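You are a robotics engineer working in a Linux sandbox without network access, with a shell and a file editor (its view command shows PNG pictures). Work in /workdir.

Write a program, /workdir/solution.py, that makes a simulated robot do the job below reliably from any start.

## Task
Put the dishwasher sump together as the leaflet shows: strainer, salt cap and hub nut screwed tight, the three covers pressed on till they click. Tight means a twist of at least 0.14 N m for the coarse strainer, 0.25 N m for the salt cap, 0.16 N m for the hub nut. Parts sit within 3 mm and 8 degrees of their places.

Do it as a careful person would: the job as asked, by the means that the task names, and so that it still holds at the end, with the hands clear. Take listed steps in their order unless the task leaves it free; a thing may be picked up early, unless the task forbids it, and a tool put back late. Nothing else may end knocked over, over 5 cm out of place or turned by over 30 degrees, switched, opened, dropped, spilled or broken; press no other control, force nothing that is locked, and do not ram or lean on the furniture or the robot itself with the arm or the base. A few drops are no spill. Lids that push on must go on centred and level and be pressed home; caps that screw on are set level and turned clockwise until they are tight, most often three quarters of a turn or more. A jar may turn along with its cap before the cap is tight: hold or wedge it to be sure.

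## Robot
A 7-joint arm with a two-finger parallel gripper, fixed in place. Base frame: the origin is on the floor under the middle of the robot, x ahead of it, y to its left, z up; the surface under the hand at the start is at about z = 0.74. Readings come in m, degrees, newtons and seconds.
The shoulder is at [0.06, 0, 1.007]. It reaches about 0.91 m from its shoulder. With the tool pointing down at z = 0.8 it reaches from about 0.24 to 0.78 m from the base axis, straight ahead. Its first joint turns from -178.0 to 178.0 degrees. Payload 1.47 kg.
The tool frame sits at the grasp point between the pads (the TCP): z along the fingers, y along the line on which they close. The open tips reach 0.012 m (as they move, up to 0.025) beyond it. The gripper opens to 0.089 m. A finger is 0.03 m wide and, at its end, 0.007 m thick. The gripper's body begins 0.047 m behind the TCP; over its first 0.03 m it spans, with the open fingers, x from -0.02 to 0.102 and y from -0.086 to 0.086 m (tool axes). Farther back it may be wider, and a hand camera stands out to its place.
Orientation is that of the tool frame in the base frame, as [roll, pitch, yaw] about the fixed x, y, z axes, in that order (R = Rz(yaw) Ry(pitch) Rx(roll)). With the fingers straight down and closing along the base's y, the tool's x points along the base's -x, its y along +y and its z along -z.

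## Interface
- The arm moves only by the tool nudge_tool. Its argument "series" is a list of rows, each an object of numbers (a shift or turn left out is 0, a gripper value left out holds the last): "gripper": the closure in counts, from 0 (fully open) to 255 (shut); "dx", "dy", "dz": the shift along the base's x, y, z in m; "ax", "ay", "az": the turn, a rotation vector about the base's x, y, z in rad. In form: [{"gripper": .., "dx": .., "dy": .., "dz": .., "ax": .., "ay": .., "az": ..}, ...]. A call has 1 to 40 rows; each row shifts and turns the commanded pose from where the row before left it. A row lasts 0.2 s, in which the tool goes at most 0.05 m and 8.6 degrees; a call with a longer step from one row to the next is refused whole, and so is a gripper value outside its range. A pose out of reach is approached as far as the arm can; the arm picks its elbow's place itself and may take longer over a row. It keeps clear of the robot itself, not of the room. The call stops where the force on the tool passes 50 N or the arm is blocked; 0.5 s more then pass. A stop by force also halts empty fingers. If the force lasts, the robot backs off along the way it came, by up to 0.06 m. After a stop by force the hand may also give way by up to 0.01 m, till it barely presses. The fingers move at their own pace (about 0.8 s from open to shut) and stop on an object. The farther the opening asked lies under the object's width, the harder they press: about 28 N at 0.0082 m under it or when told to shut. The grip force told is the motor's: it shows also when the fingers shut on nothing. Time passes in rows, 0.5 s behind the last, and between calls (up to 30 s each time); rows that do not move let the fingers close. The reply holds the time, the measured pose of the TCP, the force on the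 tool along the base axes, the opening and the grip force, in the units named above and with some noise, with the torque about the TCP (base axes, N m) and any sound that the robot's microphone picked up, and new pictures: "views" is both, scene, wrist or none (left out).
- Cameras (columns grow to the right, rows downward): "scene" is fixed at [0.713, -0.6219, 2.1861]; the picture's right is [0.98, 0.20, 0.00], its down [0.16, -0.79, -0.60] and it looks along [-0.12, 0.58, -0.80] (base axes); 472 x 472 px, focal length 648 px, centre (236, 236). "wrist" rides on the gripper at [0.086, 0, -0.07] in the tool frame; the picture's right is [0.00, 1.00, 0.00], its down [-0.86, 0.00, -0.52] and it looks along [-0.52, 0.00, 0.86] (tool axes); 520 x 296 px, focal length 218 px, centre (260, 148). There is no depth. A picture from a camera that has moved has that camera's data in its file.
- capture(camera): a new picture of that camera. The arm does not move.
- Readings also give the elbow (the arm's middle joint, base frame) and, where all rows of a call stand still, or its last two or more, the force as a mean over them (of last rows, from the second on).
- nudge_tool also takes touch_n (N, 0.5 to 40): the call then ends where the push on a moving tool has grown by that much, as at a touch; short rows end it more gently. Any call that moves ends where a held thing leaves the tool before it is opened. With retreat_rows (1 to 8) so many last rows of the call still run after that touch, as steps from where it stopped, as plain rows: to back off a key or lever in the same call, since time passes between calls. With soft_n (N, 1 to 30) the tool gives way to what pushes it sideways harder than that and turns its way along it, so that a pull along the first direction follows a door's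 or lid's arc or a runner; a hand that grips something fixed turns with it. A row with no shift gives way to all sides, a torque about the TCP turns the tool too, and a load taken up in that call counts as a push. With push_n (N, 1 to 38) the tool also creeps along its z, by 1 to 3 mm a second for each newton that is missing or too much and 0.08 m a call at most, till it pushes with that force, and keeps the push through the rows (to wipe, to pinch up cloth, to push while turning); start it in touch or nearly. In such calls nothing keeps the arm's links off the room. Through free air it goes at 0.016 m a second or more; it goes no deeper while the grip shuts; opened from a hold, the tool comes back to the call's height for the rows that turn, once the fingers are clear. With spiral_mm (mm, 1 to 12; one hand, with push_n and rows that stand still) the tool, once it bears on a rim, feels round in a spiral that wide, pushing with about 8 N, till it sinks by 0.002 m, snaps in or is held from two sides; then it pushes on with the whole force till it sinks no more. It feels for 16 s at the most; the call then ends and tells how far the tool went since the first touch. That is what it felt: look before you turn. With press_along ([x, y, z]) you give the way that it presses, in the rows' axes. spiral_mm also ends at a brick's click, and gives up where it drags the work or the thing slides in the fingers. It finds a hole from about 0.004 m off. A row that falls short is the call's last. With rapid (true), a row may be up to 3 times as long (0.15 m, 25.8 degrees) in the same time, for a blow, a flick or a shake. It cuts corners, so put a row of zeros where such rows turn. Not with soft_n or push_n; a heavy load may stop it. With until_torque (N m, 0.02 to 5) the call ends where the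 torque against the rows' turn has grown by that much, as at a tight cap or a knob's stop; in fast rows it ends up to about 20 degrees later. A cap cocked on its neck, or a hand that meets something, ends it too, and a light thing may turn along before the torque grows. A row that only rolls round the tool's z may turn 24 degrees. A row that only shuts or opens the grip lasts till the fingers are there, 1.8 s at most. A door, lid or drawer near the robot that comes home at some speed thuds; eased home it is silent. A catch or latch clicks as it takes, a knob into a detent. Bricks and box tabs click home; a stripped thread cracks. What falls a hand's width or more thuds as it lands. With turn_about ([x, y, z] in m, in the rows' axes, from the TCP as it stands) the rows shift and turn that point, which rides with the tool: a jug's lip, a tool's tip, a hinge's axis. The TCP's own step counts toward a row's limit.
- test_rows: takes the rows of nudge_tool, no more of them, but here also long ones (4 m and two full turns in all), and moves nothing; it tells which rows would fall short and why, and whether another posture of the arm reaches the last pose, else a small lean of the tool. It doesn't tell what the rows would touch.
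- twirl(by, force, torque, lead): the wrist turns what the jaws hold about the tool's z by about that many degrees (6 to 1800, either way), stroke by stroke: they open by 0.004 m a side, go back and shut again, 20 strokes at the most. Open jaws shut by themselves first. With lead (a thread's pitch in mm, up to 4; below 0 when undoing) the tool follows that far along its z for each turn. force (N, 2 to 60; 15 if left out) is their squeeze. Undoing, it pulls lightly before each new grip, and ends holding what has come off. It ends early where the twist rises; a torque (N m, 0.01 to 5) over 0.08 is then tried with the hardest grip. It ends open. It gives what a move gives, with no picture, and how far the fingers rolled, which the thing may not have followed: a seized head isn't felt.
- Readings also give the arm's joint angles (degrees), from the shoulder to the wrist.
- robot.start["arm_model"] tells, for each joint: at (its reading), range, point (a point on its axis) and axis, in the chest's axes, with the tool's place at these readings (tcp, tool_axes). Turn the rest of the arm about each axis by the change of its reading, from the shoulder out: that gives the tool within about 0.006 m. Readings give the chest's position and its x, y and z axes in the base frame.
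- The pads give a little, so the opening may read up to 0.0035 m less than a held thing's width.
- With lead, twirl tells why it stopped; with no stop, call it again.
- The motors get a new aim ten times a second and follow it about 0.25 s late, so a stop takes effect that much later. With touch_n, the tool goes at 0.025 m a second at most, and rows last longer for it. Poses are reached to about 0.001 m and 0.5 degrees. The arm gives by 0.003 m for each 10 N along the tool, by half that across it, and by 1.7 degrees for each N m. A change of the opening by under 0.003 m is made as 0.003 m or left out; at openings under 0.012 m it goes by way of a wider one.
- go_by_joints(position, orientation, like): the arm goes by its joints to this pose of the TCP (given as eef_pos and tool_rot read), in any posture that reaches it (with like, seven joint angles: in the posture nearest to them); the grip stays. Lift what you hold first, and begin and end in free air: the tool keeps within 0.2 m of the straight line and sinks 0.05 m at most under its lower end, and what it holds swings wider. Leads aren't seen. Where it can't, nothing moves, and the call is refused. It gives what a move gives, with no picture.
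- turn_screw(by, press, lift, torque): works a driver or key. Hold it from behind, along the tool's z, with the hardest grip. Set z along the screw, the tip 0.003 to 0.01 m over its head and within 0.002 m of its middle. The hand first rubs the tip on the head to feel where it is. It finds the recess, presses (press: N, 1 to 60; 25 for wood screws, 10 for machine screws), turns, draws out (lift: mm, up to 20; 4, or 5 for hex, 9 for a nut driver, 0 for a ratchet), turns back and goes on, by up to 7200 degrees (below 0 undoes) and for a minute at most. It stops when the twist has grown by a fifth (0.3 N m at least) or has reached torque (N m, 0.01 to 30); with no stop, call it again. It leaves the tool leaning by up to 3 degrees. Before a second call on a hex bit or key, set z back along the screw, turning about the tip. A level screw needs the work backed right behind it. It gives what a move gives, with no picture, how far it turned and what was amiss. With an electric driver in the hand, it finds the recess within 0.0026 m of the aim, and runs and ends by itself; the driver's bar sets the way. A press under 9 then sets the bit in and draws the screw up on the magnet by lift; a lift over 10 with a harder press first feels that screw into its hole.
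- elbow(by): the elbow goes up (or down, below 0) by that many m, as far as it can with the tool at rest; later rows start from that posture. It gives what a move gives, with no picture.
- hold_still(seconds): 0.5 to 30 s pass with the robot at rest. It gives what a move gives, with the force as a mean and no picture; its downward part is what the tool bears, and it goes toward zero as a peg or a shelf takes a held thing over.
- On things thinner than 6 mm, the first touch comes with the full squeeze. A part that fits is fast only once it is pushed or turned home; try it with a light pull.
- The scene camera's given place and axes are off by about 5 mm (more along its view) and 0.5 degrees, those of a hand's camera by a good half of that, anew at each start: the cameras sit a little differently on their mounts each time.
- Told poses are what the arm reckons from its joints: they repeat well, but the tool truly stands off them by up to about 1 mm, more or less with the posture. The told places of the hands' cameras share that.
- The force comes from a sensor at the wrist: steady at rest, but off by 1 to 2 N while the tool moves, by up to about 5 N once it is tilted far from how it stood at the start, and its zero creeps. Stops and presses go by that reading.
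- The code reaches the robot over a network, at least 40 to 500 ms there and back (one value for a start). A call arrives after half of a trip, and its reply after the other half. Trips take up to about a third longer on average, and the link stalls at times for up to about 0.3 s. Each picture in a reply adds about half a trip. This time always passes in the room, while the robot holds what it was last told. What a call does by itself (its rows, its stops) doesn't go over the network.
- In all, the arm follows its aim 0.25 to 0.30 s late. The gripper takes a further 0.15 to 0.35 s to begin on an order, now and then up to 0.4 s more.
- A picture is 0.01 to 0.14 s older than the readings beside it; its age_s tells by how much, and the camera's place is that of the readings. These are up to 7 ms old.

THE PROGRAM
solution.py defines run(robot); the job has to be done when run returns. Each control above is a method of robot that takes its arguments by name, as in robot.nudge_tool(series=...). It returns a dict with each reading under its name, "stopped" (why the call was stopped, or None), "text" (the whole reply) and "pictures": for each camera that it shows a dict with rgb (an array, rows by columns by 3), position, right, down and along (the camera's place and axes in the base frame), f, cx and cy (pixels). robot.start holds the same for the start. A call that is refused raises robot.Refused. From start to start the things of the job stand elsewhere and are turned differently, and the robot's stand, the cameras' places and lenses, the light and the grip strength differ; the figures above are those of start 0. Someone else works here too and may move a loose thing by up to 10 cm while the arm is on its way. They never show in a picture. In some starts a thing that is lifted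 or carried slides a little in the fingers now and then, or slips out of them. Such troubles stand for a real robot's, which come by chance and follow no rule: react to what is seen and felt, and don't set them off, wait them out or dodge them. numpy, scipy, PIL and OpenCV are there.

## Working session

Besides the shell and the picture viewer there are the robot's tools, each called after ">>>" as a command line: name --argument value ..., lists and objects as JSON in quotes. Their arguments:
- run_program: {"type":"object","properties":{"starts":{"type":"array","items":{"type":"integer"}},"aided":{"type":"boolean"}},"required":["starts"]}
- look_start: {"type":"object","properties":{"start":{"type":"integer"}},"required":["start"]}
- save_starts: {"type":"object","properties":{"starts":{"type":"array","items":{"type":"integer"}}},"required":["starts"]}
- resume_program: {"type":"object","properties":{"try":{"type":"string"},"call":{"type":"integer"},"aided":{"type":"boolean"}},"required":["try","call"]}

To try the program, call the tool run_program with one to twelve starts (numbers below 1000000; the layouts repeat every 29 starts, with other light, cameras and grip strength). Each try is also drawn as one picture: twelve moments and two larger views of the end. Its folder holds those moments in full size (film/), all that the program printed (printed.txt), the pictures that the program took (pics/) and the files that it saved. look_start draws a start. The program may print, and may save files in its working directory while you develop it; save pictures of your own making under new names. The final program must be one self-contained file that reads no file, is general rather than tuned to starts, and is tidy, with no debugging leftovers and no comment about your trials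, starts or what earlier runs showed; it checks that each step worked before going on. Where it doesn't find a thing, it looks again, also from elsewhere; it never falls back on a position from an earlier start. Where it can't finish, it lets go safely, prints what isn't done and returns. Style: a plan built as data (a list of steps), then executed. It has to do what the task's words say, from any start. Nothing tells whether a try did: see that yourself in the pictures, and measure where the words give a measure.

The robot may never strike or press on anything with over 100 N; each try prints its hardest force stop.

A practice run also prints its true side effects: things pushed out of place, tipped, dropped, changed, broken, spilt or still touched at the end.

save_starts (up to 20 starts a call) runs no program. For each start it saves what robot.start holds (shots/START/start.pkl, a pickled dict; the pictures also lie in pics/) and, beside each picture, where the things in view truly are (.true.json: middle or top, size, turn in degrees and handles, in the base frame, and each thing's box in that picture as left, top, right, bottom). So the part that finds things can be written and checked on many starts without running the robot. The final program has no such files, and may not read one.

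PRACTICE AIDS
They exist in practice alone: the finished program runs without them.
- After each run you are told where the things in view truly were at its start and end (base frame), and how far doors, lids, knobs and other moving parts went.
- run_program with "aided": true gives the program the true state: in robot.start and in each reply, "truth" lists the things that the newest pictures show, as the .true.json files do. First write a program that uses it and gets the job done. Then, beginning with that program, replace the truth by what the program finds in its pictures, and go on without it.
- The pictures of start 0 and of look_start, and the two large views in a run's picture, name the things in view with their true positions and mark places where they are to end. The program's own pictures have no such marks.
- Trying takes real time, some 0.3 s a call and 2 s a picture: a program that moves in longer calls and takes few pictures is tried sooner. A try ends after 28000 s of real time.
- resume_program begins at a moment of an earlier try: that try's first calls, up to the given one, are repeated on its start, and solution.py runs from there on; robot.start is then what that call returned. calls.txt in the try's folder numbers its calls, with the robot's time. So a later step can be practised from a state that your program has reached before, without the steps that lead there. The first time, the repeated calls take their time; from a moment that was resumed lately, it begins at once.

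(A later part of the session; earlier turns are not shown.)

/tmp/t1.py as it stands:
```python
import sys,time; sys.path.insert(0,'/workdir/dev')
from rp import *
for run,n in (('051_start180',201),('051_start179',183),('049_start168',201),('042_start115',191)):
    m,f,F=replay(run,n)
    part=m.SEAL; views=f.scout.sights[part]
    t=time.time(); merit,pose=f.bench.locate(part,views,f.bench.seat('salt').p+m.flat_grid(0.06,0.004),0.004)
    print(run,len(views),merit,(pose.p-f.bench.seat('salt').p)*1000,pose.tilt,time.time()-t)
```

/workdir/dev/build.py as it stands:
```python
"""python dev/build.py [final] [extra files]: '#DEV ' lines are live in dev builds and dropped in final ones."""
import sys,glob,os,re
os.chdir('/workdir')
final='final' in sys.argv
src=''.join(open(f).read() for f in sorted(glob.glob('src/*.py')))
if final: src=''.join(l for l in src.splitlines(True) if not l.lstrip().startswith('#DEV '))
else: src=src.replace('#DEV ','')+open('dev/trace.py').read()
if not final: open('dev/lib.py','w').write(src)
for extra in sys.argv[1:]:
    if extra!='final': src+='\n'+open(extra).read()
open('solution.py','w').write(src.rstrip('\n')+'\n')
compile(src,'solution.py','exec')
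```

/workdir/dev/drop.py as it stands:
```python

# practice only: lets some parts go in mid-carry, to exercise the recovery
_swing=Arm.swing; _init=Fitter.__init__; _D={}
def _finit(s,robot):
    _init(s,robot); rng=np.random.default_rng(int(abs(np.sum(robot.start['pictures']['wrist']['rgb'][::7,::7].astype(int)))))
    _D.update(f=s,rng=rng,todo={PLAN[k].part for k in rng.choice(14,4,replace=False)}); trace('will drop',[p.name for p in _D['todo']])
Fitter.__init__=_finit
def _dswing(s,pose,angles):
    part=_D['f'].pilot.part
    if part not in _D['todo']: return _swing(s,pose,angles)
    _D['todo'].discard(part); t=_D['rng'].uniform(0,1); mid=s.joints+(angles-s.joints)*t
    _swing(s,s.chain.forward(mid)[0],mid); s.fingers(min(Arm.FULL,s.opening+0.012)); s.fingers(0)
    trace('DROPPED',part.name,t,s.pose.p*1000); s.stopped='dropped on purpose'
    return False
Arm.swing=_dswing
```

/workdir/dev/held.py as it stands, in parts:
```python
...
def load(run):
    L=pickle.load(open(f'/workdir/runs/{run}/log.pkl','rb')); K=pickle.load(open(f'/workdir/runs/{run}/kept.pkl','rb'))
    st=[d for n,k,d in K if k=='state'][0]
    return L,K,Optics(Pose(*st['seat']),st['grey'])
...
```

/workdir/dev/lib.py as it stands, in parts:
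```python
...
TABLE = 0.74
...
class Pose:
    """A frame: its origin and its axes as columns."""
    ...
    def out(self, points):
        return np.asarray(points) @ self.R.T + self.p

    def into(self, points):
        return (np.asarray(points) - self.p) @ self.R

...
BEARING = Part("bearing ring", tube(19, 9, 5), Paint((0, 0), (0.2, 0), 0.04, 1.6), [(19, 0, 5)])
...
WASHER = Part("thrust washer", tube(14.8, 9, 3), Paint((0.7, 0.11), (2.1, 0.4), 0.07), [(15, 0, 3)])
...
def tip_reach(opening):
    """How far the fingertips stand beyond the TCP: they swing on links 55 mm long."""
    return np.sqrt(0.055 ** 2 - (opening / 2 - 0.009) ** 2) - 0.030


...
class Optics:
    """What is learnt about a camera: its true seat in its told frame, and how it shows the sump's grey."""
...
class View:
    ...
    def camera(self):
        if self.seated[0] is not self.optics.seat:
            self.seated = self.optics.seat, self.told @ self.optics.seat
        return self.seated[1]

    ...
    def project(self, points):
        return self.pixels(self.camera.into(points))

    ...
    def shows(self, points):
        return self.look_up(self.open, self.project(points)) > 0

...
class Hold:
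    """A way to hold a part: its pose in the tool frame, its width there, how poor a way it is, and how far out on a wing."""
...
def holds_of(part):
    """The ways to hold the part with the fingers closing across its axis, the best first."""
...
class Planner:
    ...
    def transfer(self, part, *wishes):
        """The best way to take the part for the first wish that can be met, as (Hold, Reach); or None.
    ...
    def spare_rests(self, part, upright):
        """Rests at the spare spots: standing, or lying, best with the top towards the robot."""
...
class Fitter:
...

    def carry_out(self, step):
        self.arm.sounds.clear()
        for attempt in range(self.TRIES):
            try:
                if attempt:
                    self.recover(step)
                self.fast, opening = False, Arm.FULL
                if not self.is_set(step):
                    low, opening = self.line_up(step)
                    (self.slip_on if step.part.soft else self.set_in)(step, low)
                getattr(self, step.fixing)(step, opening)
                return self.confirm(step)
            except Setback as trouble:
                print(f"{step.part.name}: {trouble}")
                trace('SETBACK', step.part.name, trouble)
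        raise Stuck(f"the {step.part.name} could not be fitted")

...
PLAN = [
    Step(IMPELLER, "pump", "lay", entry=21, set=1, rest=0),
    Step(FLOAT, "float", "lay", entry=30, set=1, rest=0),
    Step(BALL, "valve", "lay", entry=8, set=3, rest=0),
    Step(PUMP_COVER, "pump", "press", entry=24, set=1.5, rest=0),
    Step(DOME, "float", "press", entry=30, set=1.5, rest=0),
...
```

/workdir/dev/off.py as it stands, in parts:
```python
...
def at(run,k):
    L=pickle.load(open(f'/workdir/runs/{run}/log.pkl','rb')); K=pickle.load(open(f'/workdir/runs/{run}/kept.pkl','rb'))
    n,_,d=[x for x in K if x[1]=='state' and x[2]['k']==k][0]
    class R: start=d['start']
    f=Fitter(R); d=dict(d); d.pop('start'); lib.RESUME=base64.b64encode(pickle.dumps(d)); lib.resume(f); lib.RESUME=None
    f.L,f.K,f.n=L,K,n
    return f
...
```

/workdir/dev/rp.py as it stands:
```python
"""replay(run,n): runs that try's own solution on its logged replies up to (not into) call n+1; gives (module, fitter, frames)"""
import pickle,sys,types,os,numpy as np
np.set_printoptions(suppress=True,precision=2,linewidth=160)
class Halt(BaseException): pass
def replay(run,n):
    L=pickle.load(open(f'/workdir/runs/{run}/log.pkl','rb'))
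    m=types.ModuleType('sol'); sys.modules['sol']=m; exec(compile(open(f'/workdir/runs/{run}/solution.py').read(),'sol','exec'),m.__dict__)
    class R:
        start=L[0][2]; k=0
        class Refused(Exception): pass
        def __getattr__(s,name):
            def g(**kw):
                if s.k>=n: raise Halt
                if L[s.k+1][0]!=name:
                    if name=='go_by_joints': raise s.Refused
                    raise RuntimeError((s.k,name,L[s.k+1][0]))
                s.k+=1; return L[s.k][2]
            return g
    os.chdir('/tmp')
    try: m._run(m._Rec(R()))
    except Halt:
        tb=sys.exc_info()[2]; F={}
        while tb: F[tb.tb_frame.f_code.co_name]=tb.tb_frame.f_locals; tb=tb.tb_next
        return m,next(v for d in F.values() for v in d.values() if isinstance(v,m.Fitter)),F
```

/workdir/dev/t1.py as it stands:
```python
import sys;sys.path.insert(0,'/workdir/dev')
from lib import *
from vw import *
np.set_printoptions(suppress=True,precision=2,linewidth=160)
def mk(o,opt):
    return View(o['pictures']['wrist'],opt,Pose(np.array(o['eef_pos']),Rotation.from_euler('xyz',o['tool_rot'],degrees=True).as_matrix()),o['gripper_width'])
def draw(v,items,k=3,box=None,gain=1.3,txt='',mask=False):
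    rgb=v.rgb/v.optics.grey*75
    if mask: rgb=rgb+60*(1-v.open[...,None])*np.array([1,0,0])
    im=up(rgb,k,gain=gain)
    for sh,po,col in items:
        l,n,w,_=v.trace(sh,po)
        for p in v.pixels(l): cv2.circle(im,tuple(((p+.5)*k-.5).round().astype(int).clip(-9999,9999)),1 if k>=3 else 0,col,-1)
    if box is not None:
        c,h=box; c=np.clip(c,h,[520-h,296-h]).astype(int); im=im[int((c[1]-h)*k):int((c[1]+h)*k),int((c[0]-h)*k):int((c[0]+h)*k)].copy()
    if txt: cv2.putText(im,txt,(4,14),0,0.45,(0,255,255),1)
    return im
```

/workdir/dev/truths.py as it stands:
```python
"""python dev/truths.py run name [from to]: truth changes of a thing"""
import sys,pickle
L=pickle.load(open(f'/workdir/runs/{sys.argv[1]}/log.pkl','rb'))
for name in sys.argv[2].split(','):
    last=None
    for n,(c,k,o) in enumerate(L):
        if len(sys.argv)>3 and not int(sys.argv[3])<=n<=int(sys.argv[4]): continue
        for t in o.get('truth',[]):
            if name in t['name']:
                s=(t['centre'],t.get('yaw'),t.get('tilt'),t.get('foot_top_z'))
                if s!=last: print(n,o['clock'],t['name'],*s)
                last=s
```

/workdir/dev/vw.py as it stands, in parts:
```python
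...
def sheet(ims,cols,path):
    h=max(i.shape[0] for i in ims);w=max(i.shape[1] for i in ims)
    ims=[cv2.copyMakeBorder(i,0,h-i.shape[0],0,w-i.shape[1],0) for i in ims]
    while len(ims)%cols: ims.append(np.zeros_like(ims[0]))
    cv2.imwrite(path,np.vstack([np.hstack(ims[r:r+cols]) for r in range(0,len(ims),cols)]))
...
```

>>> run_program --starts '[232,234,237,238,241,245,247,251,252,255]' --aided true

```text
start 232: the program ran to its end; ended at 2095 s after 512 calls; force stops 0; side effects: none; picture: runs/053_start232/film.png
truly, at the start (base frame, m): dishwasher sump middle [0.437, 0.372, 0.811], turned -46.0 degrees; valve ball middle [0.128, 0.405, 0.75], turned 107.0 degrees; pump impeller middle [0.168, 0.449, 0.764], turned 142.0 degrees; mesh filter middle [0.011, 0.61, 0.759], turned 160.0 degrees; flood float middle [0.079, 0.658, 0.751], turned 170.0 degrees; salt cap seal middle [0.549, 0.101, 0.763], turned -39.0 degrees; bearing ring middle [0.613, 0.049, 0.763], turned -39.0 degrees; spray arm middle [0.815, 0.147, 0.761], turned 31.0 degrees; thrust washer middle [0.673, 0.122, 0.762], turned -39.0 degrees; valve cap middle [0.148, 0.607, 0.766], turned -45.0 degrees; pump cover middle [0.201, 0.554, 0.767], turned -45.0 degrees; coarse strainer middle [0.313, 0.551, 0.78], turned -64.0 degrees; float dome middle [0.269, 0.669, 0.772], turned 149.0 degrees; salt cap middle [0.607, 0.213, 0.763], turned 161.0 degrees; hub nut middle [0.691, 0.261, 0.762], turned -5.0 degrees; sump parts board middle [0.204, 0.551, 0.748], turned -45.0 degrees
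truly, at the end (base frame, m): dishwasher sump middle [0.435, 0.371, 0.811], turned -47.0 degrees; mesh filter middle [0.33, 0.408, 0.797], turned 18.0 degrees; flood float middle [0.547, 0.34, 0.789], turned 116.0 degrees; salt cap seal middle [0.467, 0.263, 0.78], turned 0.0 degrees; bearing ring middle [0.452, 0.354, 0.78], turned -96.0 degrees; spray arm middle [0.815, 0.146, 0.761], turned 32.0 degrees; thrust washer middle [0.674, 0.12, 0.762], turned -38.0 degrees; valve cap middle [0.41, 0.485, 0.792], turned -23.0 degrees; pump cover middle [0.393, 0.331, 0.794], turned -60.0 degrees; coarse strainer middle [0.33, 0.409, 0.807], turned -153.0 degrees; float dome middle [0.548, 0.34, 0.798], turned 110.0 degrees; salt cap middle [0.468, 0.264, 0.793], turned -71.0 degrees; hub nut middle [0.69, 0.259, 0.762], turned -4.0 degrees; spray arm board middle [0.667, 0.125, 0.752], turned -38.0 degrees; sump leaflet middle [0.635, 0.575, 0.873], turned -41.0 degrees
valve ball: the arm stopped on its way (dropped on purpose)
mesh filter: the arm stopped on its way (dropped on purpose)
coarse strainer: the arm stopped on its way (dropped on purpose)
bearing ring: the arm stopped on its way (dropped on purpose)
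bearing ring: there is no way to take it
bearing ring: there is no way to take it
bearing ring: there is no way to take it
bearing ring: there is no way to take it
bearing ring: there is no way to take it
bearing ring: there is no way to take it
bearing ring: there is no way to take it
Stopped, as the bearing ring could not be fitted. Not done: bearing ring, spray arm, thrust washer, hub nut.

start 234: the program ran to its end; ended at 1156 s after 522 calls; force stops 0; side effects: none; picture: runs/053_start234/film.png
truly, at the start (base frame, m): dishwasher sump middle [0.512, 0.215, 0.811], turned -45.0 degrees; valve ball middle [0.232, 0.53, 0.762], turned 160.0 degrees; pump impeller middle [0.115, 0.465, 0.752], turned 104.0 degrees; mesh filter middle [0.35, 0.344, 0.771], turned -51.0 degrees; flood float middle [0.47, 0.439, 0.751], turned 125.0 degrees; salt cap seal middle [0.596, -0.035, 0.763], turned -52.0 degrees; bearing ring middle [0.647, -0.1, 0.763], turned -52.0 degrees; spray arm middle [0.754, -0.154, 0.761], turned -149.0 degrees; thrust washer middle [0.722, -0.042, 0.762], turned -52.0 degrees; valve cap middle [0.219, 0.466, 0.766], turned -45.0 degrees; pump cover middle [0.272, 0.413, 0.767], turned -45.0 degrees; coarse strainer middle [0.352, 0.168, 0.768], turned 36.0 degrees; float dome middle [0.335, 0.527, 0.772], turned -60.0 degrees; salt cap middle [0.491, 0.001, 0.751], turned 6.0 degrees; hub nut middle [0.733, 0.075, 0.762], turned 76.0 degrees; sump parts board middle [0.275, 0.409, 0.748], turned -45.0 degrees
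truly, at the end (base frame, m): dishwasher sump middle [0.51, 0.213, 0.811], turned -45.0 degrees; mesh filter middle [0.404, 0.248, 0.797], turned -39.0 degrees; flood float middle [0.623, 0.184, 0.789], turned 102.0 degrees; salt cap seal middle [0.545, 0.106, 0.78], turned -8.0 degrees; spray arm middle [0.534, 0.237, 0.856], turned 134.0 degrees; thrust washer middle [0.534, 0.237, 0.866], turned -23.0 degrees; valve cap middle [0.481, 0.326, 0.792], turned -127.0 degrees; pump cover middle [0.469, 0.172, 0.794], turned -79.0 degrees; coarse strainer middle [0.404, 0.248, 0.807], turned 45.0 degrees; float dome middle [0.623, 0.184, 0.798], turned -107.0 degrees; salt cap middle [0.545, 0.107, 0.793], turned -124.0 degrees; hub nut middle [0.638, 0.186, 0.828], turned 89.0 degrees; sump parts board middle [0.275, 0.409, 0.748], turned -45.0 degrees
valve ball: the arm stopped on its way (dropped on purpose)
pump cover: the arm stopped on its way (dropped on purpose)
mesh filter: the arm stopped on its way (dropped on purpose)
hub nut: the arm stopped on its way (dropped on purpose)
hub nut: it is not to be seen
hub nut: it is not to be seen
hub nut: it is not to be seen
hub nut: it is not to be seen
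hub nut: it is not to be seen
hub nut: it is not to be seen
hub nut: it is not to be seen
Stopped, as the hub nut could not be fitted. Not done: hub nut.

start 237: the program ran to its end; ended at 1101 s after 503 calls; force stops 0; side effects: none; picture: runs/053_start237/film.png
truly, at the start (base frame, m): dishwasher sump middle [0.472, 0.237, 0.811], turned -43.0 degrees; valve ball middle [0.054, 0.411, 0.75], turned 148.0 degrees; pump impeller middle [0.259, 0.204, 0.752], turned 163.0 degrees; mesh filter middle [0.035, 0.469, 0.759], turned 36.0 degrees; flood float middle [0.345, 0.368, 0.759], turned 38.0 degrees; salt cap seal middle [0.563, -0.004, 0.763], turned -44.0 degrees; bearing ring middle [0.623, -0.062, 0.763], turned -44.0 degrees; spray arm middle [0.818, 0.036, 0.761], turned 35.0 degrees; thrust washer middle [0.689, 0.007, 0.762], turned -44.0 degrees; valve cap middle [0.183, 0.501, 0.766], turned -45.0 degrees; pump cover middle [0.236, 0.448, 0.767], turned -45.0 degrees; coarse strainer middle [0.266, 0.529, 0.78], turned -72.0 degrees; float dome middle [0.179, 0.284, 0.767], turned -85.0 degrees; salt cap middle [0.615, -0.138, 0.759], turned -130.0 degrees; hub nut middle [0.715, -0.141, 0.758], turned -55.0 degrees; sump parts board middle [0.24, 0.445, 0.748], turned -45.0 degrees
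truly, at the end (base frame, m): dishwasher sump middle [0.469, 0.233, 0.811], turned -45.0 degrees; mesh filter middle [0.363, 0.269, 0.797], turned -17.0 degrees; flood float middle [0.582, 0.206, 0.789], turned -77.0 degrees; salt cap seal middle [0.504, 0.126, 0.78], turned -38.0 degrees; spray arm middle [0.493, 0.257, 0.856], turned -46.0 degrees; thrust washer middle [0.493, 0.258, 0.866], turned -14.0 degrees; valve cap middle [0.44, 0.346, 0.792], turned -110.0 degrees; pump cover middle [0.428, 0.192, 0.794], turned -43.0 degrees; coarse strainer middle [0.362, 0.268, 0.807], turned -101.0 degrees; float dome middle [0.582, 0.205, 0.798], turned -138.0 degrees; salt cap middle [0.504, 0.127, 0.793], turned 99.0 degrees; hub nut middle [0.521, 0.243, 0.875], turned -22.0 degrees; sump parts board middle [0.24, 0.445, 0.748], turned -45.0 degrees
valve ball: the arm stopped on its way (dropped on purpose)
pump cover: the arm stopped on its way (dropped on purpose)
valve cap: the arm stopped on its way (dropped on purpose)
hub nut: the arm stopped on its way (dropped on purpose)
hub nut: it is not to be seen
hub nut: it is not to be seen
hub nut: it is not to be seen
hub nut: it is not to be seen
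hub nut: it is not to be seen
hub nut: it is not to be seen
hub nut: it is not to be seen
Stopped, as the hub nut could not be fitted. Not done: hub nut.

start 238: the program ran to its end; ended at 1547 s after 393 calls; force stops 0; side effects: none; picture: runs/053_start238/film.png
truly, at the start (base frame, m): dishwasher sump middle [0.477, 0.392, 0.811], turned -45.0 degrees; pump impeller middle [0.264, 0.33, 0.752], turned -68.0 degrees; mesh filter middle [0.074, 0.651, 0.759], turned 17.0 degrees; flood float middle [0.224, 0.483, 0.763], turned 28.0 degrees; salt cap seal middle [0.558, 0.15, 0.763], turned -48.0 degrees; bearing ring middle [0.613, 0.088, 0.763], turned -48.0 degrees; spray arm middle [0.778, 0.024, 0.756], turned -85.0 degrees; thrust washer middle [0.684, 0.152, 0.762], turned -48.0 degrees; valve cap middle [0.2, 0.651, 0.766], turned -45.0 degrees; pump cover middle [0.253, 0.597, 0.767], turned -45.0 degrees; coarse strainer middle [0.312, 0.282, 0.768], turned -145.0 degrees; float dome middle [0.236, 0.721, 0.772], turned 95.0 degrees; salt cap middle [0.699, 0.328, 0.76], turned 37.0 degrees; hub nut middle [0.609, 0.255, 0.762], turned 21.0 degrees; spray arm board middle [0.679, 0.158, 0.752], turned -48.0 degrees
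truly, at the end (base frame, m): dishwasher sump middle [0.476, 0.392, 0.811], turned -45.0 degrees; mesh filter middle [0.37, 0.427, 0.797], turned -21.0 degrees; flood float middle [0.589, 0.363, 0.789], turned -2.0 degrees; salt cap seal middle [0.511, 0.286, 0.78], turned -40.0 degrees; bearing ring middle [0.615, 0.087, 0.763], turned -48.0 degrees; spray arm middle [0.78, 0.024, 0.756], turned -86.0 degrees; thrust washer middle [0.686, 0.151, 0.762], turned -48.0 degrees; valve cap middle [0.448, 0.505, 0.792], turned -120.0 degrees; pump cover middle [0.435, 0.351, 0.794], turned -37.0 degrees; coarse strainer middle [0.36, 0.266, 0.768], turned -145.0 degrees; float dome middle [0.589, 0.364, 0.798], turned 57.0 degrees; salt cap middle [0.637, 0.297, 0.759], turned 95.0 degrees; hub nut middle [0.611, 0.253, 0.762], turned 20.0 degrees; spray arm board middle [0.68, 0.157, 0.752], turned -48.0 degrees; sump leaflet middle [0.667, 0.593, 0.873], turned -40.0 degrees
valve ball: the arm stopped on its way (dropped on purpose)
pump cover: the arm stopped on its way (dropped on purpose)
salt cap: the arm stopped on its way (dropped on purpose)
salt cap: there is no way to take it
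salt cap: there is no way to take it
salt cap: there is no way to take it
salt cap: there is no way to take it
salt cap: there is no way to take it
salt cap: there is no way to take it
salt cap: there is no way to take it
Stopped, as the salt cap could not be fitted. Not done: salt cap, coarse strainer, bearing ring, spray arm, thrust washer, hub nut.

start 241: the program ran to its end; ended at 1238 s after 426 calls; force stops 0; side effects: none; picture: runs/053_start241/film.png
truly, at the start (base frame, m): dishwasher sump middle [0.469, 0.371, 0.811], turned -47.0 degrees; valve ball middle [0.18, 0.407, 0.75], turned 138.0 degrees; pump impeller middle [0.279, 0.341, 0.752], turned 158.0 degrees; mesh filter middle [0.134, 0.478, 0.766], turned -132.0 degrees; flood float middle [0.337, 0.255, 0.751], turned -142.0 degrees; salt cap seal middle [0.577, 0.152, 0.763], turned -43.0 degrees; bearing ring middle [0.638, 0.095, 0.763], turned -43.0 degrees; spray arm middle [0.763, 0.015, 0.754], turned -150.0 degrees; thrust washer middle [0.703, 0.164, 0.762], turned -43.0 degrees; valve cap middle [0.187, 0.652, 0.766], turned -46.0 degrees; pump cover middle [0.239, 0.598, 0.767], turned -46.0 degrees; coarse strainer middle [0.368, 0.646, 0.78], turned 121.0 degrees; float dome middle [0.235, 0.715, 0.772], turned 13.0 degrees; salt cap middle [0.498, 0.095, 0.751], turned 174.0 degrees; hub nut middle [0.718, 0.314, 0.762], turned -128.0 degrees; sump parts board middle [0.242, 0.594, 0.748], turned -46.0 degrees
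truly, at the end (base frame, m): dishwasher sump middle [0.467, 0.371, 0.811], turned -47.0 degrees; mesh filter middle [0.363, 0.411, 0.797], turned -111.0 degrees; flood float middle [0.579, 0.339, 0.789], turned -153.0 degrees; salt cap seal middle [0.499, 0.263, 0.78], turned 8.0 degrees; spray arm middle [0.493, 0.395, 0.856], turned -47.0 degrees; valve cap middle [0.444, 0.485, 0.792], turned -25.0 degrees; pump cover middle [0.425, 0.331, 0.794], turned -56.0 degrees; coarse strainer middle [0.363, 0.41, 0.807], turned 106.0 degrees; float dome middle [0.579, 0.338, 0.798], turned -29.0 degrees; salt cap middle [0.499, 0.263, 0.793], turned 50.0 degrees; hub nut middle [0.493, 0.395, 0.879], turned -114.0 degrees; sump leaflet middle [0.693, 0.61, 0.873], turned -42.0 degrees; spray arm board middle [0.699, 0.175, 0.752], turned -45.0 degrees; sump parts board middle [0.242, 0.594, 0.748], turned -46.0 degrees
valve ball: the arm stopped on its way (dropped on purpose)
pump cover: the arm stopped on its way (dropped on purpose)
mesh filter: the arm stopped on its way (dropped on purpose)
spray arm: the arm stopped on its way (dropped on purpose)

start 245: the program ran to its end; ended at 865 s after 397 calls; force stops 0; side effects: sump mesh on the floor; picture: runs/053_start245/film.png
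truly, at the start (base frame, m): dishwasher sump middle [0.45, 0.377, 0.811], turned -43.0 degrees; valve ball middle [0.272, 0.663, 0.762], turned 138.0 degrees; pump impeller middle [-0.013, 0.55, 0.752], turned -4.0 degrees; mesh filter middle [0.16, 0.381, 0.768], turned 32.0 degrees; flood float middle [0.24, 0.267, 0.751], turned 139.0 degrees; salt cap seal middle [0.52, 0.126, 0.763], turned -56.0 degrees; bearing ring middle [0.567, 0.057, 0.763], turned -56.0 degrees; spray arm middle [0.743, 0.022, 0.756], turned -150.0 degrees; thrust washer middle [0.645, 0.111, 0.762], turned -56.0 degrees; valve cap middle [0.148, 0.607, 0.766], turned -45.0 degrees; pump cover middle [0.201, 0.554, 0.767], turned -45.0 degrees; coarse strainer middle [0.158, 0.711, 0.768], turned -93.0 degrees; float dome middle [0.08, 0.646, 0.76], turned 180.0 degrees; salt cap middle [0.557, -0.043, 0.758], turned -164.0 degrees; hub nut middle [0.786, 0.246, 0.75], turned 176.0 degrees; sump parts board middle [0.204, 0.551, 0.748], turned -45.0 degrees
truly, at the end (base frame, m): dishwasher sump middle [0.45, 0.377, 0.811], turned -43.0 degrees; flood float middle [0.564, 0.352, 0.789], turned 117.0 degrees; salt cap seal middle [0.488, 0.273, 0.78], turned -53.0 degrees; bearing ring middle [0.567, 0.057, 0.763], turned -56.0 degrees; spray arm middle [0.743, 0.022, 0.756], turned -151.0 degrees; thrust washer middle [0.646, 0.111, 0.762], turned -56.0 degrees; valve cap middle [0.419, 0.489, 0.792], turned -126.0 degrees; pump cover middle [0.411, 0.335, 0.794], turned -51.0 degrees; coarse strainer middle [0.158, 0.711, 0.768], turned -93.0 degrees; float dome middle [0.564, 0.352, 0.798], turned 121.0 degrees; salt cap middle [0.557, -0.043, 0.758], turned -164.0 degrees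; hub nut middle [0.786, 0.246, 0.75], turned 176.0 degrees; sump parts board middle [0.204, 0.551, 0.748], turned -45.0 degrees
valve ball: the arm stopped on its way (dropped on purpose)
pump cover: the arm stopped on its way (dropped on purpose)
mesh filter: the arm stopped on its way (dropped on purpose)
mesh filter: it is not to be seen
mesh filter: it is not to be seen
mesh filter: it is not to be seen
mesh filter: it is not to be seen
mesh filter: it is not to be seen
mesh filter: it is not to be seen
mesh filter: it is not to be seen
Stopped, as the mesh filter could not be fitted. Not done: mesh filter, salt cap, coarse strainer, bearing ring, spray arm, thrust washer, hub nut.

start 247: the program ran to its end; ended at 581 s after 299 calls; force stops 0; side effects: none; picture: runs/053_start247/film.png
truly, at the start (base frame, m): dishwasher sump middle [0.547, 0.25, 0.811], turned -45.0 degrees; valve ball middle [0.393, 0.365, 0.762], turned 174.0 degrees; pump impeller middle [0.342, 0.528, 0.764], turned -70.0 degrees; mesh filter middle [0.49, 0.495, 0.765], turned -39.0 degrees; flood float middle [0.387, 0.456, 0.763], turned -132.0 degrees; salt cap seal middle [0.637, 0.008, 0.763], turned -53.0 degrees; bearing ring middle [0.687, -0.059, 0.763], turned -53.0 degrees; spray arm middle [0.852, -0.108, 0.749], turned -143.0 degrees; thrust washer middle [0.762, -0.001, 0.762], turned -53.0 degrees; valve cap middle [0.254, 0.501, 0.766], turned -45.0 degrees; pump cover middle [0.307, 0.448, 0.767], turned -45.0 degrees; coarse strainer middle [0.439, 0.416, 0.78], turned -35.0 degrees; float dome middle [0.125, 0.451, 0.767], turned -38.0 degrees; salt cap middle [0.782, 0.157, 0.763], turned -75.0 degrees; hub nut middle [0.846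, 0.042, 0.762], turned -101.0 degrees; sump parts board middle [0.31, 0.445, 0.748], turned -45.0 degrees
truly, at the end (base frame, m): dishwasher sump middle [0.547, 0.25, 0.811], turned -45.0 degrees; valve ball middle [0.518, 0.363, 0.788], turned 172.0 degrees; mesh filter middle [0.496, 0.51, 0.759], turned -39.0 degrees; flood float middle [0.66, 0.221, 0.789], turned 133.0 degrees; salt cap seal middle [0.637, 0.008, 0.763], turned -53.0 degrees; bearing ring middle [0.687, -0.059, 0.763], turned -53.0 degrees; spray arm middle [0.852, -0.108, 0.749], turned -143.0 degrees; thrust washer middle [0.762, -0.001, 0.762], turned -53.0 degrees; valve cap middle [0.254, 0.501, 0.766], turned -45.0 degrees; pump cover middle [0.506, 0.209, 0.794], turned -98.0 degrees; coarse strainer middle [0.432, 0.419, 0.78], turned -28.0 degrees; float dome middle [0.498, 0.455, 0.78], turned 132.0 degrees; salt cap middle [0.782, 0.157, 0.763], turned -75.0 degrees; hub nut middle [0.846, 0.042, 0.762], turned -101.0 degrees; sump parts board middle [0.31, 0.445, 0.748], turned -45.0 degrees
flood float: the arm stopped on its way (dropped on purpose)
float dome: the arm stopped on its way (dropped on purpose)
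float dome: it is not to be seen
float dome: it is not to be seen
float dome: it is not to be seen
float dome: it is not to be seen
float dome: it is not to be seen
float dome: it is not to be seen
float dome: it is not to be seen
Stopped, as the float dome could not be fitted. Not done: float dome, valve cap, salt cap seal, mesh filter, salt cap, coarse strainer, bearing ring, spray arm, thrust washer, hub nut.

start 251: the program ran to its end; ended at 1922 s after 446 calls; force stops 0; side effects: none; picture: runs/053_start251/film.png
truly, at the start (base frame, m): dishwasher sump middle [0.447, 0.354, 0.811], turned -48.0 degrees; valve ball middle [0.059, 0.512, 0.762], turned 102.0 degrees; pump impeller middle [0.287, 0.543, 0.764], turned 155.0 degrees; mesh filter middle [0.224, 0.452, 0.771], turned -169.0 degrees; flood float middle [0.379, 0.601, 0.751], turned -129.0 degrees; salt cap seal middle [0.537, 0.123, 0.763], turned -46.0 degrees; bearing ring middle [0.594, 0.063, 0.763], turned -46.0 degrees; spray arm middle [0.817, 0.086, 0.757], turned -110.0 degrees; thrust washer middle [0.663, 0.129, 0.762], turned -46.0 degrees; valve cap middle [0.148, 0.607, 0.766], turned -45.0 degrees; pump cover middle [0.201, 0.554, 0.767], turned -45.0 degrees; coarse strainer middle [0.016, 0.585, 0.768], turned 141.0 degrees; float dome middle [0.264, 0.661, 0.772], turned -24.0 degrees; salt cap middle [0.303, 0.22, 0.751], turned -174.0 degrees; hub nut middle [0.672, 0.238, 0.762], turned -56.0 degrees; sump parts board middle [0.204, 0.551, 0.748], turned -45.0 degrees
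truly, at the end (base frame, m): dishwasher sump middle [0.446, 0.353, 0.811], turned -49.0 degrees; mesh filter middle [0.343, 0.395, 0.797], turned 179.0 degrees; flood float middle [0.557, 0.318, 0.789], turned -157.0 degrees; bearing ring middle [0.463, 0.334, 0.78], turned -63.0 degrees; spray arm middle [0.819, 0.086, 0.757], turned -111.0 degrees; thrust washer middle [0.665, 0.128, 0.762], turned -46.0 degrees; valve cap middle [0.425, 0.468, 0.792], turned -78.0 degrees; pump cover middle [0.403, 0.315, 0.794], turned -63.0 degrees; coarse strainer middle [0.343, 0.395, 0.807], turned 103.0 degrees; float dome middle [0.558, 0.318, 0.798], turned -70.0 degrees; salt cap middle [0.475, 0.245, 0.793], turned 70.0 degrees; hub nut middle [0.674, 0.237, 0.762], turned -56.0 degrees; spray arm board middle [0.66, 0.134, 0.752], turned -46.0 degrees; sump leaflet middle [0.653, 0.543, 0.873], turned -42.0 degrees
float dome: the fingers met something
float dome: the arm stopped on its way (dropped on purpose)
salt cap: the arm stopped on its way (dropped on purpose)
bearing ring: the arm stopped on its way (dropped on purpose)
bearing ring: there is no way to take it
bearing ring: there is no way to take it
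bearing ring: there is no way to take it
bearing ring: there is no way to take it
bearing ring: there is no way to take it
bearing ring: there is no way to take it
bearing ring: there is no way to take it
Stopped, as the bearing ring could not be fitted. Not done: bearing ring, spray arm, thrust washer, hub nut.

start 252: the program ran to its end; ended at 1114 s after 489 calls; force stops 0; side effects: none; picture: runs/053_start252/film.png
truly, at the start (base frame, m): dishwasher sump middle [0.506, 0.353, 0.811], turned -44.0 degrees; valve ball middle [0.313, 0.581, 0.762], turned 105.0 degrees; pump impeller middle [0.457, 0.579, 0.758], turned 146.0 degrees; mesh filter middle [0.305, 0.492, 0.771], turned 0.0 degrees; flood float middle [0.351, 0.271, 0.751], turned -40.0 degrees; salt cap seal middle [0.6, 0.11, 0.763], turned -42.0 degrees; bearing ring middle [0.661, 0.054, 0.763], turned -42.0 degrees; spray arm middle [0.834, 0.106, 0.761], turned 39.0 degrees; thrust washer middle [0.725, 0.125, 0.762], turned -42.0 degrees; valve cap middle [0.21, 0.612, 0.766], turned -48.0 degrees; pump cover middle [0.26, 0.556, 0.767], turned -48.0 degrees; coarse strainer middle [0.124, 0.462, 0.768], turned -158.0 degrees; float dome middle [0.096, 0.578, 0.769], turned 125.0 degrees; salt cap middle [0.663, 0.18, 0.763], turned -42.0 degrees; hub nut middle [0.87, 0.029, 0.75], turned -128.0 degrees; sump parts board middle [0.263, 0.553, 0.748], turned -48.0 degrees
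truly, at the end (base frame, m): dishwasher sump middle [0.505, 0.352, 0.811], turned -45.0 degrees; mesh filter middle [0.399, 0.387, 0.797], turned -16.0 degrees; flood float middle [0.618, 0.324, 0.789], turned -54.0 degrees; salt cap seal middle [0.541, 0.247, 0.78], turned -96.0 degrees; bearing ring middle [0.529, 0.377, 0.844], turned -11.0 degrees; spray arm middle [0.634, 0.448, 0.762], turned -62.0 degrees; thrust washer middle [0.726, 0.127, 0.762], turned -43.0 degrees; valve cap middle [0.477, 0.465, 0.792], turned -96.0 degrees; pump cover middle [0.464, 0.311, 0.794], turned -33.0 degrees; coarse strainer middle [0.399, 0.387, 0.807], turned 168.0 degrees; float dome middle [0.618, 0.324, 0.798], turned 65.0 degrees; salt cap middle [0.541, 0.246, 0.793], turned 87.0 degrees; hub nut middle [0.87, 0.029, 0.75], turned -128.0 degrees; sump parts board middle [0.263, 0.553, 0.748], turned -48.0 degrees
pump impeller: the arm stopped on its way (the held thing left the tool; the commanded pose is now the measured one)
valve ball: the arm stopped on its way (dropped on purpose)
valve cap: the arm stopped on its way (the held thing left the tool; the commanded pose is now the measured one)
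salt cap seal: the arm stopped on its way (dropped on purpose)
spray arm: the arm stopped on its way (dropped on purpose)
spray arm: it is not to be seen
spray arm: it is not to be seen
spray arm: it is not to be seen
spray arm: it is not to be seen
spray arm: it is not to be seen
spray arm: it is not to be seen
spray arm: it is not to be seen
Stopped, as the spray arm could not be fitted. Not done: spray arm, thrust washer, hub nut.

start 255: the program ran to its end; ended at 1067 s after 471 calls; force stops 0; side effects: sump strainer on the floor; picture: runs/053_start255/film.png
truly, at the start (base frame, m): dishwasher sump middle [0.499, 0.26, 0.811], turned -47.0 degrees; valve ball middle [0.158, 0.409, 0.762], turned -79.0 degrees; pump impeller middle [0.349, 0.411, 0.764], turned 161.0 degrees; mesh filter middle [0.055, 0.368, 0.759], turned -8.0 degrees; flood float middle [0.367, 0.481, 0.763], turned 112.0 degrees; salt cap seal middle [0.569, 0.017, 0.763], turned -45.0 degrees; bearing ring middle [0.627, -0.042, 0.763], turned -45.0 degrees; spray arm middle [0.749, -0.029, 0.761], turned 45.0 degrees; thrust washer middle [0.694, 0.025, 0.762], turned -45.0 degrees; valve cap middle [0.167, 0.498, 0.766], turned -42.0 degrees; pump cover middle [0.223, 0.447, 0.767], turned -42.0 degrees; coarse strainer middle [0.2, 0.237, 0.768], turned 100.0 degrees; float dome middle [0.269, 0.574, 0.772], turned 77.0 degrees; salt cap middle [0.782, -0.115, 0.751], turned 95.0 degrees; hub nut middle [0.802, 0.165, 0.75], turned -107.0 degrees; sump leaflet middle [0.692, 0.436, 0.873], turned -47.0 degrees
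truly, at the end (base frame, m): dishwasher sump middle [0.499, 0.26, 0.811], turned -48.0 degrees; mesh filter middle [0.395, 0.3, 0.797], turned -56.0 degrees; flood float middle [0.611, 0.227, 0.789], turned 73.0 degrees; salt cap seal middle [0.529, 0.153, 0.78], turned -126.0 degrees; bearing ring middle [0.631, -0.033, 0.763], turned -47.0 degrees; spray arm middle [0.753, -0.024, 0.761], turned 43.0 degrees; thrust washer middle [0.7, 0.032, 0.762], turned -47.0 degrees; valve cap middle [0.475, 0.374, 0.792], turned -127.0 degrees; pump cover middle [0.456, 0.221, 0.794], turned -103.0 degrees; float dome middle [0.61, 0.227, 0.798], turned 31.0 degrees; salt cap middle [0.529, 0.152, 0.793], turned 110.0 degrees; hub nut middle [0.802, 0.165, 0.75], turned -107.0 degrees; sump parts board middle [0.226, 0.444, 0.748], turned -42.0 degrees
valve ball: the arm stopped on its way (dropped on purpose)
salt cap seal: the arm stopped on its way (dropped on purpose)
salt cap seal: the fingers did not close on it
salt cap: the arm stopped on its way (dropped on purpose)
coarse strainer: the arm stopped on its way (dropped on purpose)
coarse strainer: it is not to be seen
coarse strainer: it is not to be seen
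coarse strainer: it is not to be seen
coarse strainer: it is not to be seen
coarse strainer: it is not to be seen
coarse strainer: it is not to be seen
coarse strainer: it is not to be seen
Stopped, as the coarse strainer could not be fitted. Not done: coarse strainer, bearing ring, spray arm, thrust washer, hub nut.
```

```bash
cd /workdir
for r in 232:bearing 234:nut 237:nut 238:"salt cap" 247:dome 251:bearing 252:"spray arm" 245:mesh 255:strainer; do s=${r%%:*}; p=${r#*:}; grep DROPPED runs/053_start$s/log.txt | tail -1; python dev/truths.py 053_start$s "$p" | grep -v "board\|seal" | tail -1; done; cat dev/held.py | head -30
```

```text
[325] DROPPED bearing ring 0.75 [521.3 317.4 940. ]
355 1029.4 bearing ring [0.452, 0.354, 0.78] -96.0 180 [0.778, 0.783]
[355] DROPPED hub nut 0.57 [639.3 185.7 950. ]
354 858.2 hub nut [0.638, 0.186, 0.828] 89.0 0 [0.818, 0.838]
[336] DROPPED hub nut 0.94 [513.2 241.5 943.7]
335 826.5 hub nut [0.521, 0.243, 0.875] -22.0 9 [0.863, 0.888]
[230] DROPPED salt cap 0.58 [610.1 315.2 894.4]
393 1547.3 salt cap [0.637, 0.297, 0.759] 95.0 160 [0.736, 0.783]
[124] DROPPED float dome 0.65 [489.3 391.1 959.3]
123 267.4 float dome [0.498, 0.455, 0.78] 132.0 142 [0.743, 0.818]
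[261] DROPPED bearing ring 0.73 [526.7 299.5 940.2]
291 842.9 bearing ring [0.463, 0.334, 0.78] -63.0 180 [0.778, 0.783]
[321] DROPPED spray arm 0.89 [558.9 368.7 937. ]
480 1092.3 spray arm [0.634, 0.448, 0.762] -62.0 90 [0.73, 0.795]
[223] DROPPED mesh filter 0.01 [155.9 375.7 895.2]
224 508.2 mesh filter [-0.07, 1.519, 0.025] -68.0 90 [-0.01, 0.059]
[304] DROPPED coarse strainer 0.18 [226.8 251.9 932.5]
305 766.6 coarse strainer [1.406, -0.06, 0.024] 41.0 83 [-0.012, 0.059]
"""python dev/held.py run n,n,.. : held part with its model at the expected pose"""
import sys;sys.path.insert(0,'/workdir/dev')
from t1 import *
def load(run):
    L=pickle.load(open(f'/workdir/runs/{run}/log.pkl','rb')); K=pickle.load(open(f'/workdir/runs/{run}/kept.pkl','rb'))
    st=[d for n,k,d in K if k=='state'][0]
    return L,K,Optics(Pose(*st['seat']),st['grey'])
BY={p.name:p for p in PARTS}
if __name__=='__main__':
    ims=[]
    for run,ns in zip(sys.argv[1::2],sys.argv[2::2]):
        L,K,opt=load(run)
        for n in map(int,ns.split(',')):
            d=[d for m,k,d in K if m==n and k=='gauge'][0]; v=mk(L[n][2],opt); part=BY[d['name']]; pose=Pose(*d['before'])
            ims.append(draw(v,[(part.shape,pose,(0,255,255))],2.5,(v.project(pose.out(part.shape.middle)),75),gain=1.6,txt=f'{n}'))
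    sheet(ims,4,'/workdir/v/a.png')
```

```bash
cd /workdir && cat > dev/lost.py <<'E'
"""python dev/lost.py run name ...: the last look-about pictures after the last drop, cropped round the true place"""
import sys,re;sys.path.insert(0,'/workdir/dev')
from held import *
ims=[]
a=sys.argv[1:]
for run,name in zip(a[0::2],a[1::2]):
    L=pickle.load(open(f'/workdir/runs/{run}/log.pkl','rb')); opt=Optics()
    n0=int(re.findall(r'\[(\d+)\] DROPPED',open(f'/workdir/runs/{run}/log.txt').read())[-1])
    T=[t for m in range(len(L)-1,-1,-1) for t in L[m][2].get('truth',[]) if t['name']==name][0]
    c=np.array(T['centre']); vs=[]
    for n in range(n0+2,min(len(L),n0+32)):
        if 'wrist' in L[n][2].get('pictures',{}):
            v=mk(L[n][2],opt)
            if v.shows(c[None])[0]: vs.append((np.linalg.norm(v.camera.p-c),n,v))
    for d,n,v in sorted(vs,key=lambda x:x[0])[:2]:
        ims.append(draw(v,[],2.2,(v.project(c),70),gain=1.4,txt=f'{run[-3:]} {n} T{T["tilt"]}'))
    del L
sheet(ims,4,'/workdir/v/a.png')
E
python dev/lost.py 053_start232 "bearing ring" 053_start234 "hub nut" 053_start237 "hub nut" 053_start238 "salt cap" 053_start247 "float dome" 053_start252 "spray arm"
```

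```text
(no output)
```

View /workdir/v/a.png

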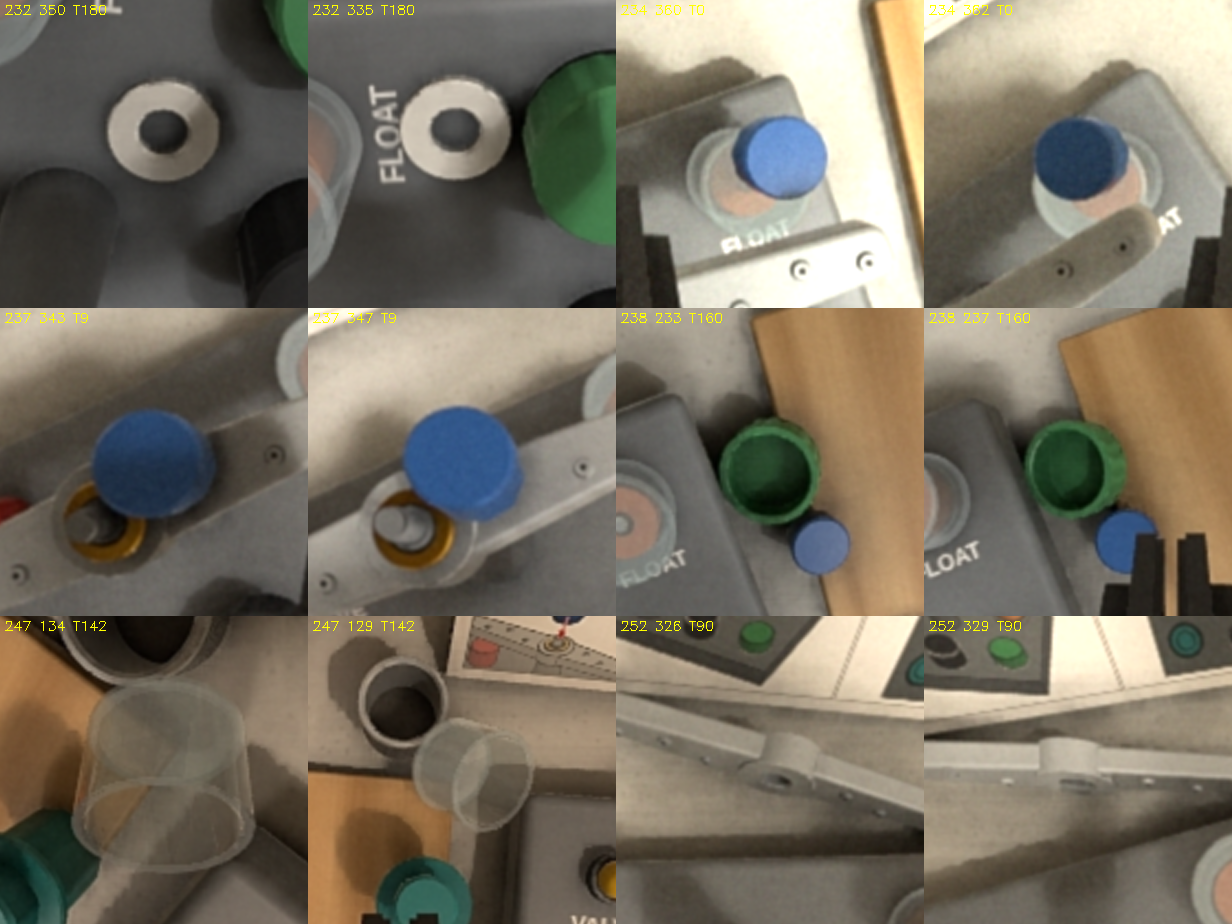

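```bash
cd /workdir && for s in 232 251 238; do grep -A14 DROPPED runs/053_start$s/log.txt | tail -14 | grep "seen\|SETBACK\|plan" | head -4 | cut -c1-120; done; cat > /tmp/t2.py <<'E'
import sys,time,pickle; sys.path.insert(0,'/workdir/dev')
from rp import *
import re
for run in sys.argv[1:]:
    T=open(f'/workdir/runs/{run}/log.txt').read()
    n0=int(re.findall(r'\[(\d+)\] DROPPED',T)[-1])
    n=min(int(x) for x in re.findall(r'\[(\d+)\] seen',T) if int(x)>n0)
    m,f,F=replay(run,n)
    b=f.bench; part=F['carry_out']['step'].part
    P=lambda q:(q.p,q.R)
    st=dict(k=m.PLAN.index(F['carry_out']['step']),part=part.name,seat=P(f.arm.optics.seat),grey=f.arm.optics.grey,sump=P(b.sump_pose),boards=[(a.knobs/m.MM,P(q)) for a,q in b.boards],leaflet=P(b.leaflet),poses={a.name:P(q) for a,q in b.poses.items()},aim=P(f.arm.aim),n0=n0,n=n,old=F['seek'].get('old') and P(F['seek']['old']))
    pickle.dump(st,open(f'/workdir/dev/lost_{run[-3:]}.pkl','wb')); print(run,n0,n,part.name,part in b.poses,list(F))
E
cat dev/off.py; for s in 232 251 238 234 237 247 252; do python /tmp/t2.py 053_start$s 2>&1 | tail -1 | cut -c1-200; done
```

```text
[325] SETBACK bearing ring the arm stopped on its way (dropped on purpose)
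[332] seen bearing ring 0.86 [504.7 296.  778. ] 0.00
[332] plan bearing ring lean 15.00 [-38.5  -0.   19.8] 10.50 18.00
[347] seen bearing ring 0.88 [463.5 341.3 777.9] 0.00
[261] SETBACK bearing ring the arm stopped on its way (dropped on purpose)
[268] seen bearing ring 0.84 [511.2 281.3 778. ] 0.00
[268] plan bearing ring lean 15.00 [-38.5  -0.   19.8] 10.70 11.00
[283] seen bearing ring 0.86 [472.5 326.5 778.1] 0.00
[230] SETBACK salt cap the arm stopped on its way (dropped on purpose)
[237] seen salt cap 0.80 [638.3 293.8 748.7] 16.37
[241] seen salt cap 0.80 [638.9 293.1 751.3] 24.07
"""offline fitter at a checkpoint: f=at(run,step)"""
import sys;sys.path.insert(0,'/workdir/dev')
from t1 import *
import lib,base64
def at(run,k):
    L=pickle.load(open(f'/workdir/runs/{run}/log.pkl','rb')); K=pickle.load(open(f'/workdir/runs/{run}/kept.pkl','rb'))
    n,_,d=[x for x in K if x[1]=='state' and x[2]['k']==k][0]
    class R: start=d['start']
    f=Fitter(R); d=dict(d); d.pop('start'); lib.RESUME=base64.b64encode(pickle.dumps(d)); lib.resume(f); lib.RESUME=None
    f.L,f.K,f.n=L,K,n
    return f
BY={p.name:p for p in PARTS}
RuntimeError: (278, 'nudge_tool', 'go_by_joints')
KeyError: 'seek'
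053_start238 230 237 salt cap False ['replay', 'run', 'carry_out', 'line_up', 'fetch', 'grip', '<lambda>', 'choose', 'seek', 'look_about', 'look_from', 'travel', '_dswing', 'swing', 'call', 'g']
053_start234 355 362 hub nut False ['replay', 'run', 'carry_out', 'recover', 'seek', 'look_about', 'look_from', 'travel', '_dswing', 'swing', 'call', 'g']
053_start237 336 343 hub nut False ['replay', 'run', 'carry_out', 'recover', 'seek', 'look_about', 'look_from', 'travel', '_dswing', 'swing', 'call', 'g']
KeyError: 'seek'
053_start252 321 329 spray arm False ['replay', 'run', 'carry_out', 'recover', 'seek', 'look_about', 'look_from', 'travel', '_dswing', 'swing', 'call', 'g']
```

```bash
cd /workdir && python dev/build.py dev/rec.py && cat > /tmp/t3.py <<'E'
import sys;sys.path.insert(0,'/workdir/dev')
from off import *
np.set_printoptions(suppress=True,precision=1)
f=at('053_start232',10); b=f.bench; pl=f.planner
for part in (BEARING,WASHER):
    H=holds_of(part); print(part.name,len(H),[(round(h.pitch),round((tip_reach(h.width)-h.pose.p[2])*1000,1),round(h.cost,2)) for h in H[:12]])
    step=[s for s in PLAN if s.part is part][0]
    keep=b.poses[part]
    for name,p in (('board',b.boards[0][1].out([0.05,0.05,.012])),('table',np.array([.35,.15,TABLE])),('plate1',np.array([.5047,.296,.778])),('plate2',np.array([.4635,.3413,.778])),('plate3',np.array([.452,.354,.778]))):
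        b.poses[part]=Pose(p)
        rests=f.rests(step)
        w=pl.transfer(part,(rests, 9, Hold.is_handy),(pl.spare_rests(part, True), np.inf, bool),(rests, np.inf, Hold.is_central))
        print(name,b.sump_pose.into(p)*1000,w and (w[0].pitch,w[0].cost,w[1].cost))
    b.poses[part]=keep
E
python /tmp/t3.py
```

```text
bearing ring 1972 [(0, np.float64(5.5), np.float64(0.0)), (0, np.float64(8.5), np.float64(0.0)), (0, np.float64(11.5), np.float64(0.0)), (0, np.float64(3.5), np.float64(0.01)), (8, np.float64(5.5), np.float64(0.17)), (8, np.float64(8.5), np.float64(0.17)), (8, np.float64(11.5), np.float64(0.17)), (8, np.float64(5.5), np.float64(0.17)), (8, np.float64(8.5), np.float64(0.17)), (8, np.float64(11.5), np.float64(0.17)), (8, np.float64(3.5), np.float64(0.18)), (8, np.float64(3.5), np.float64(0.18))]
board [-240.2    8.4   12. ] None
table [ 101.1 -212.6   -0. ] None
plate1 [102.3   0.1  38. ] None
plate2 [41.1  1.6 38. ] None
plate3 [24.  2. 38.] None
thrust washer 2016 [(0, np.float64(6.5), np.float64(0.0)), (0, np.float64(9.5), np.float64(0.0)), (0, np.float64(12.5), np.float64(0.0)), (0, np.float64(4.5), np.float64(0.0)), (8, np.float64(6.5), np.float64(0.17)), (8, np.float64(9.5), np.float64(0.17)), (8, np.float64(12.5), np.float64(0.17)), (8, np.float64(6.5), np.float64(0.17)), (8, np.float64(9.5), np.float64(0.17)), (8, np.float64(12.5), np.float64(0.17)), (8, np.float64(4.5), np.float64(0.17)), (8, np.float64(4.5), np.float64(0.17))]
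board [-240.2    8.4   12. ] None
table [ 101.1 -212.6   -0. ] None
plate1 [102.3   0.1  38. ] None
plate2 [41.1  1.6 38. ] None
plate3 [24.  2. 38.] None
```

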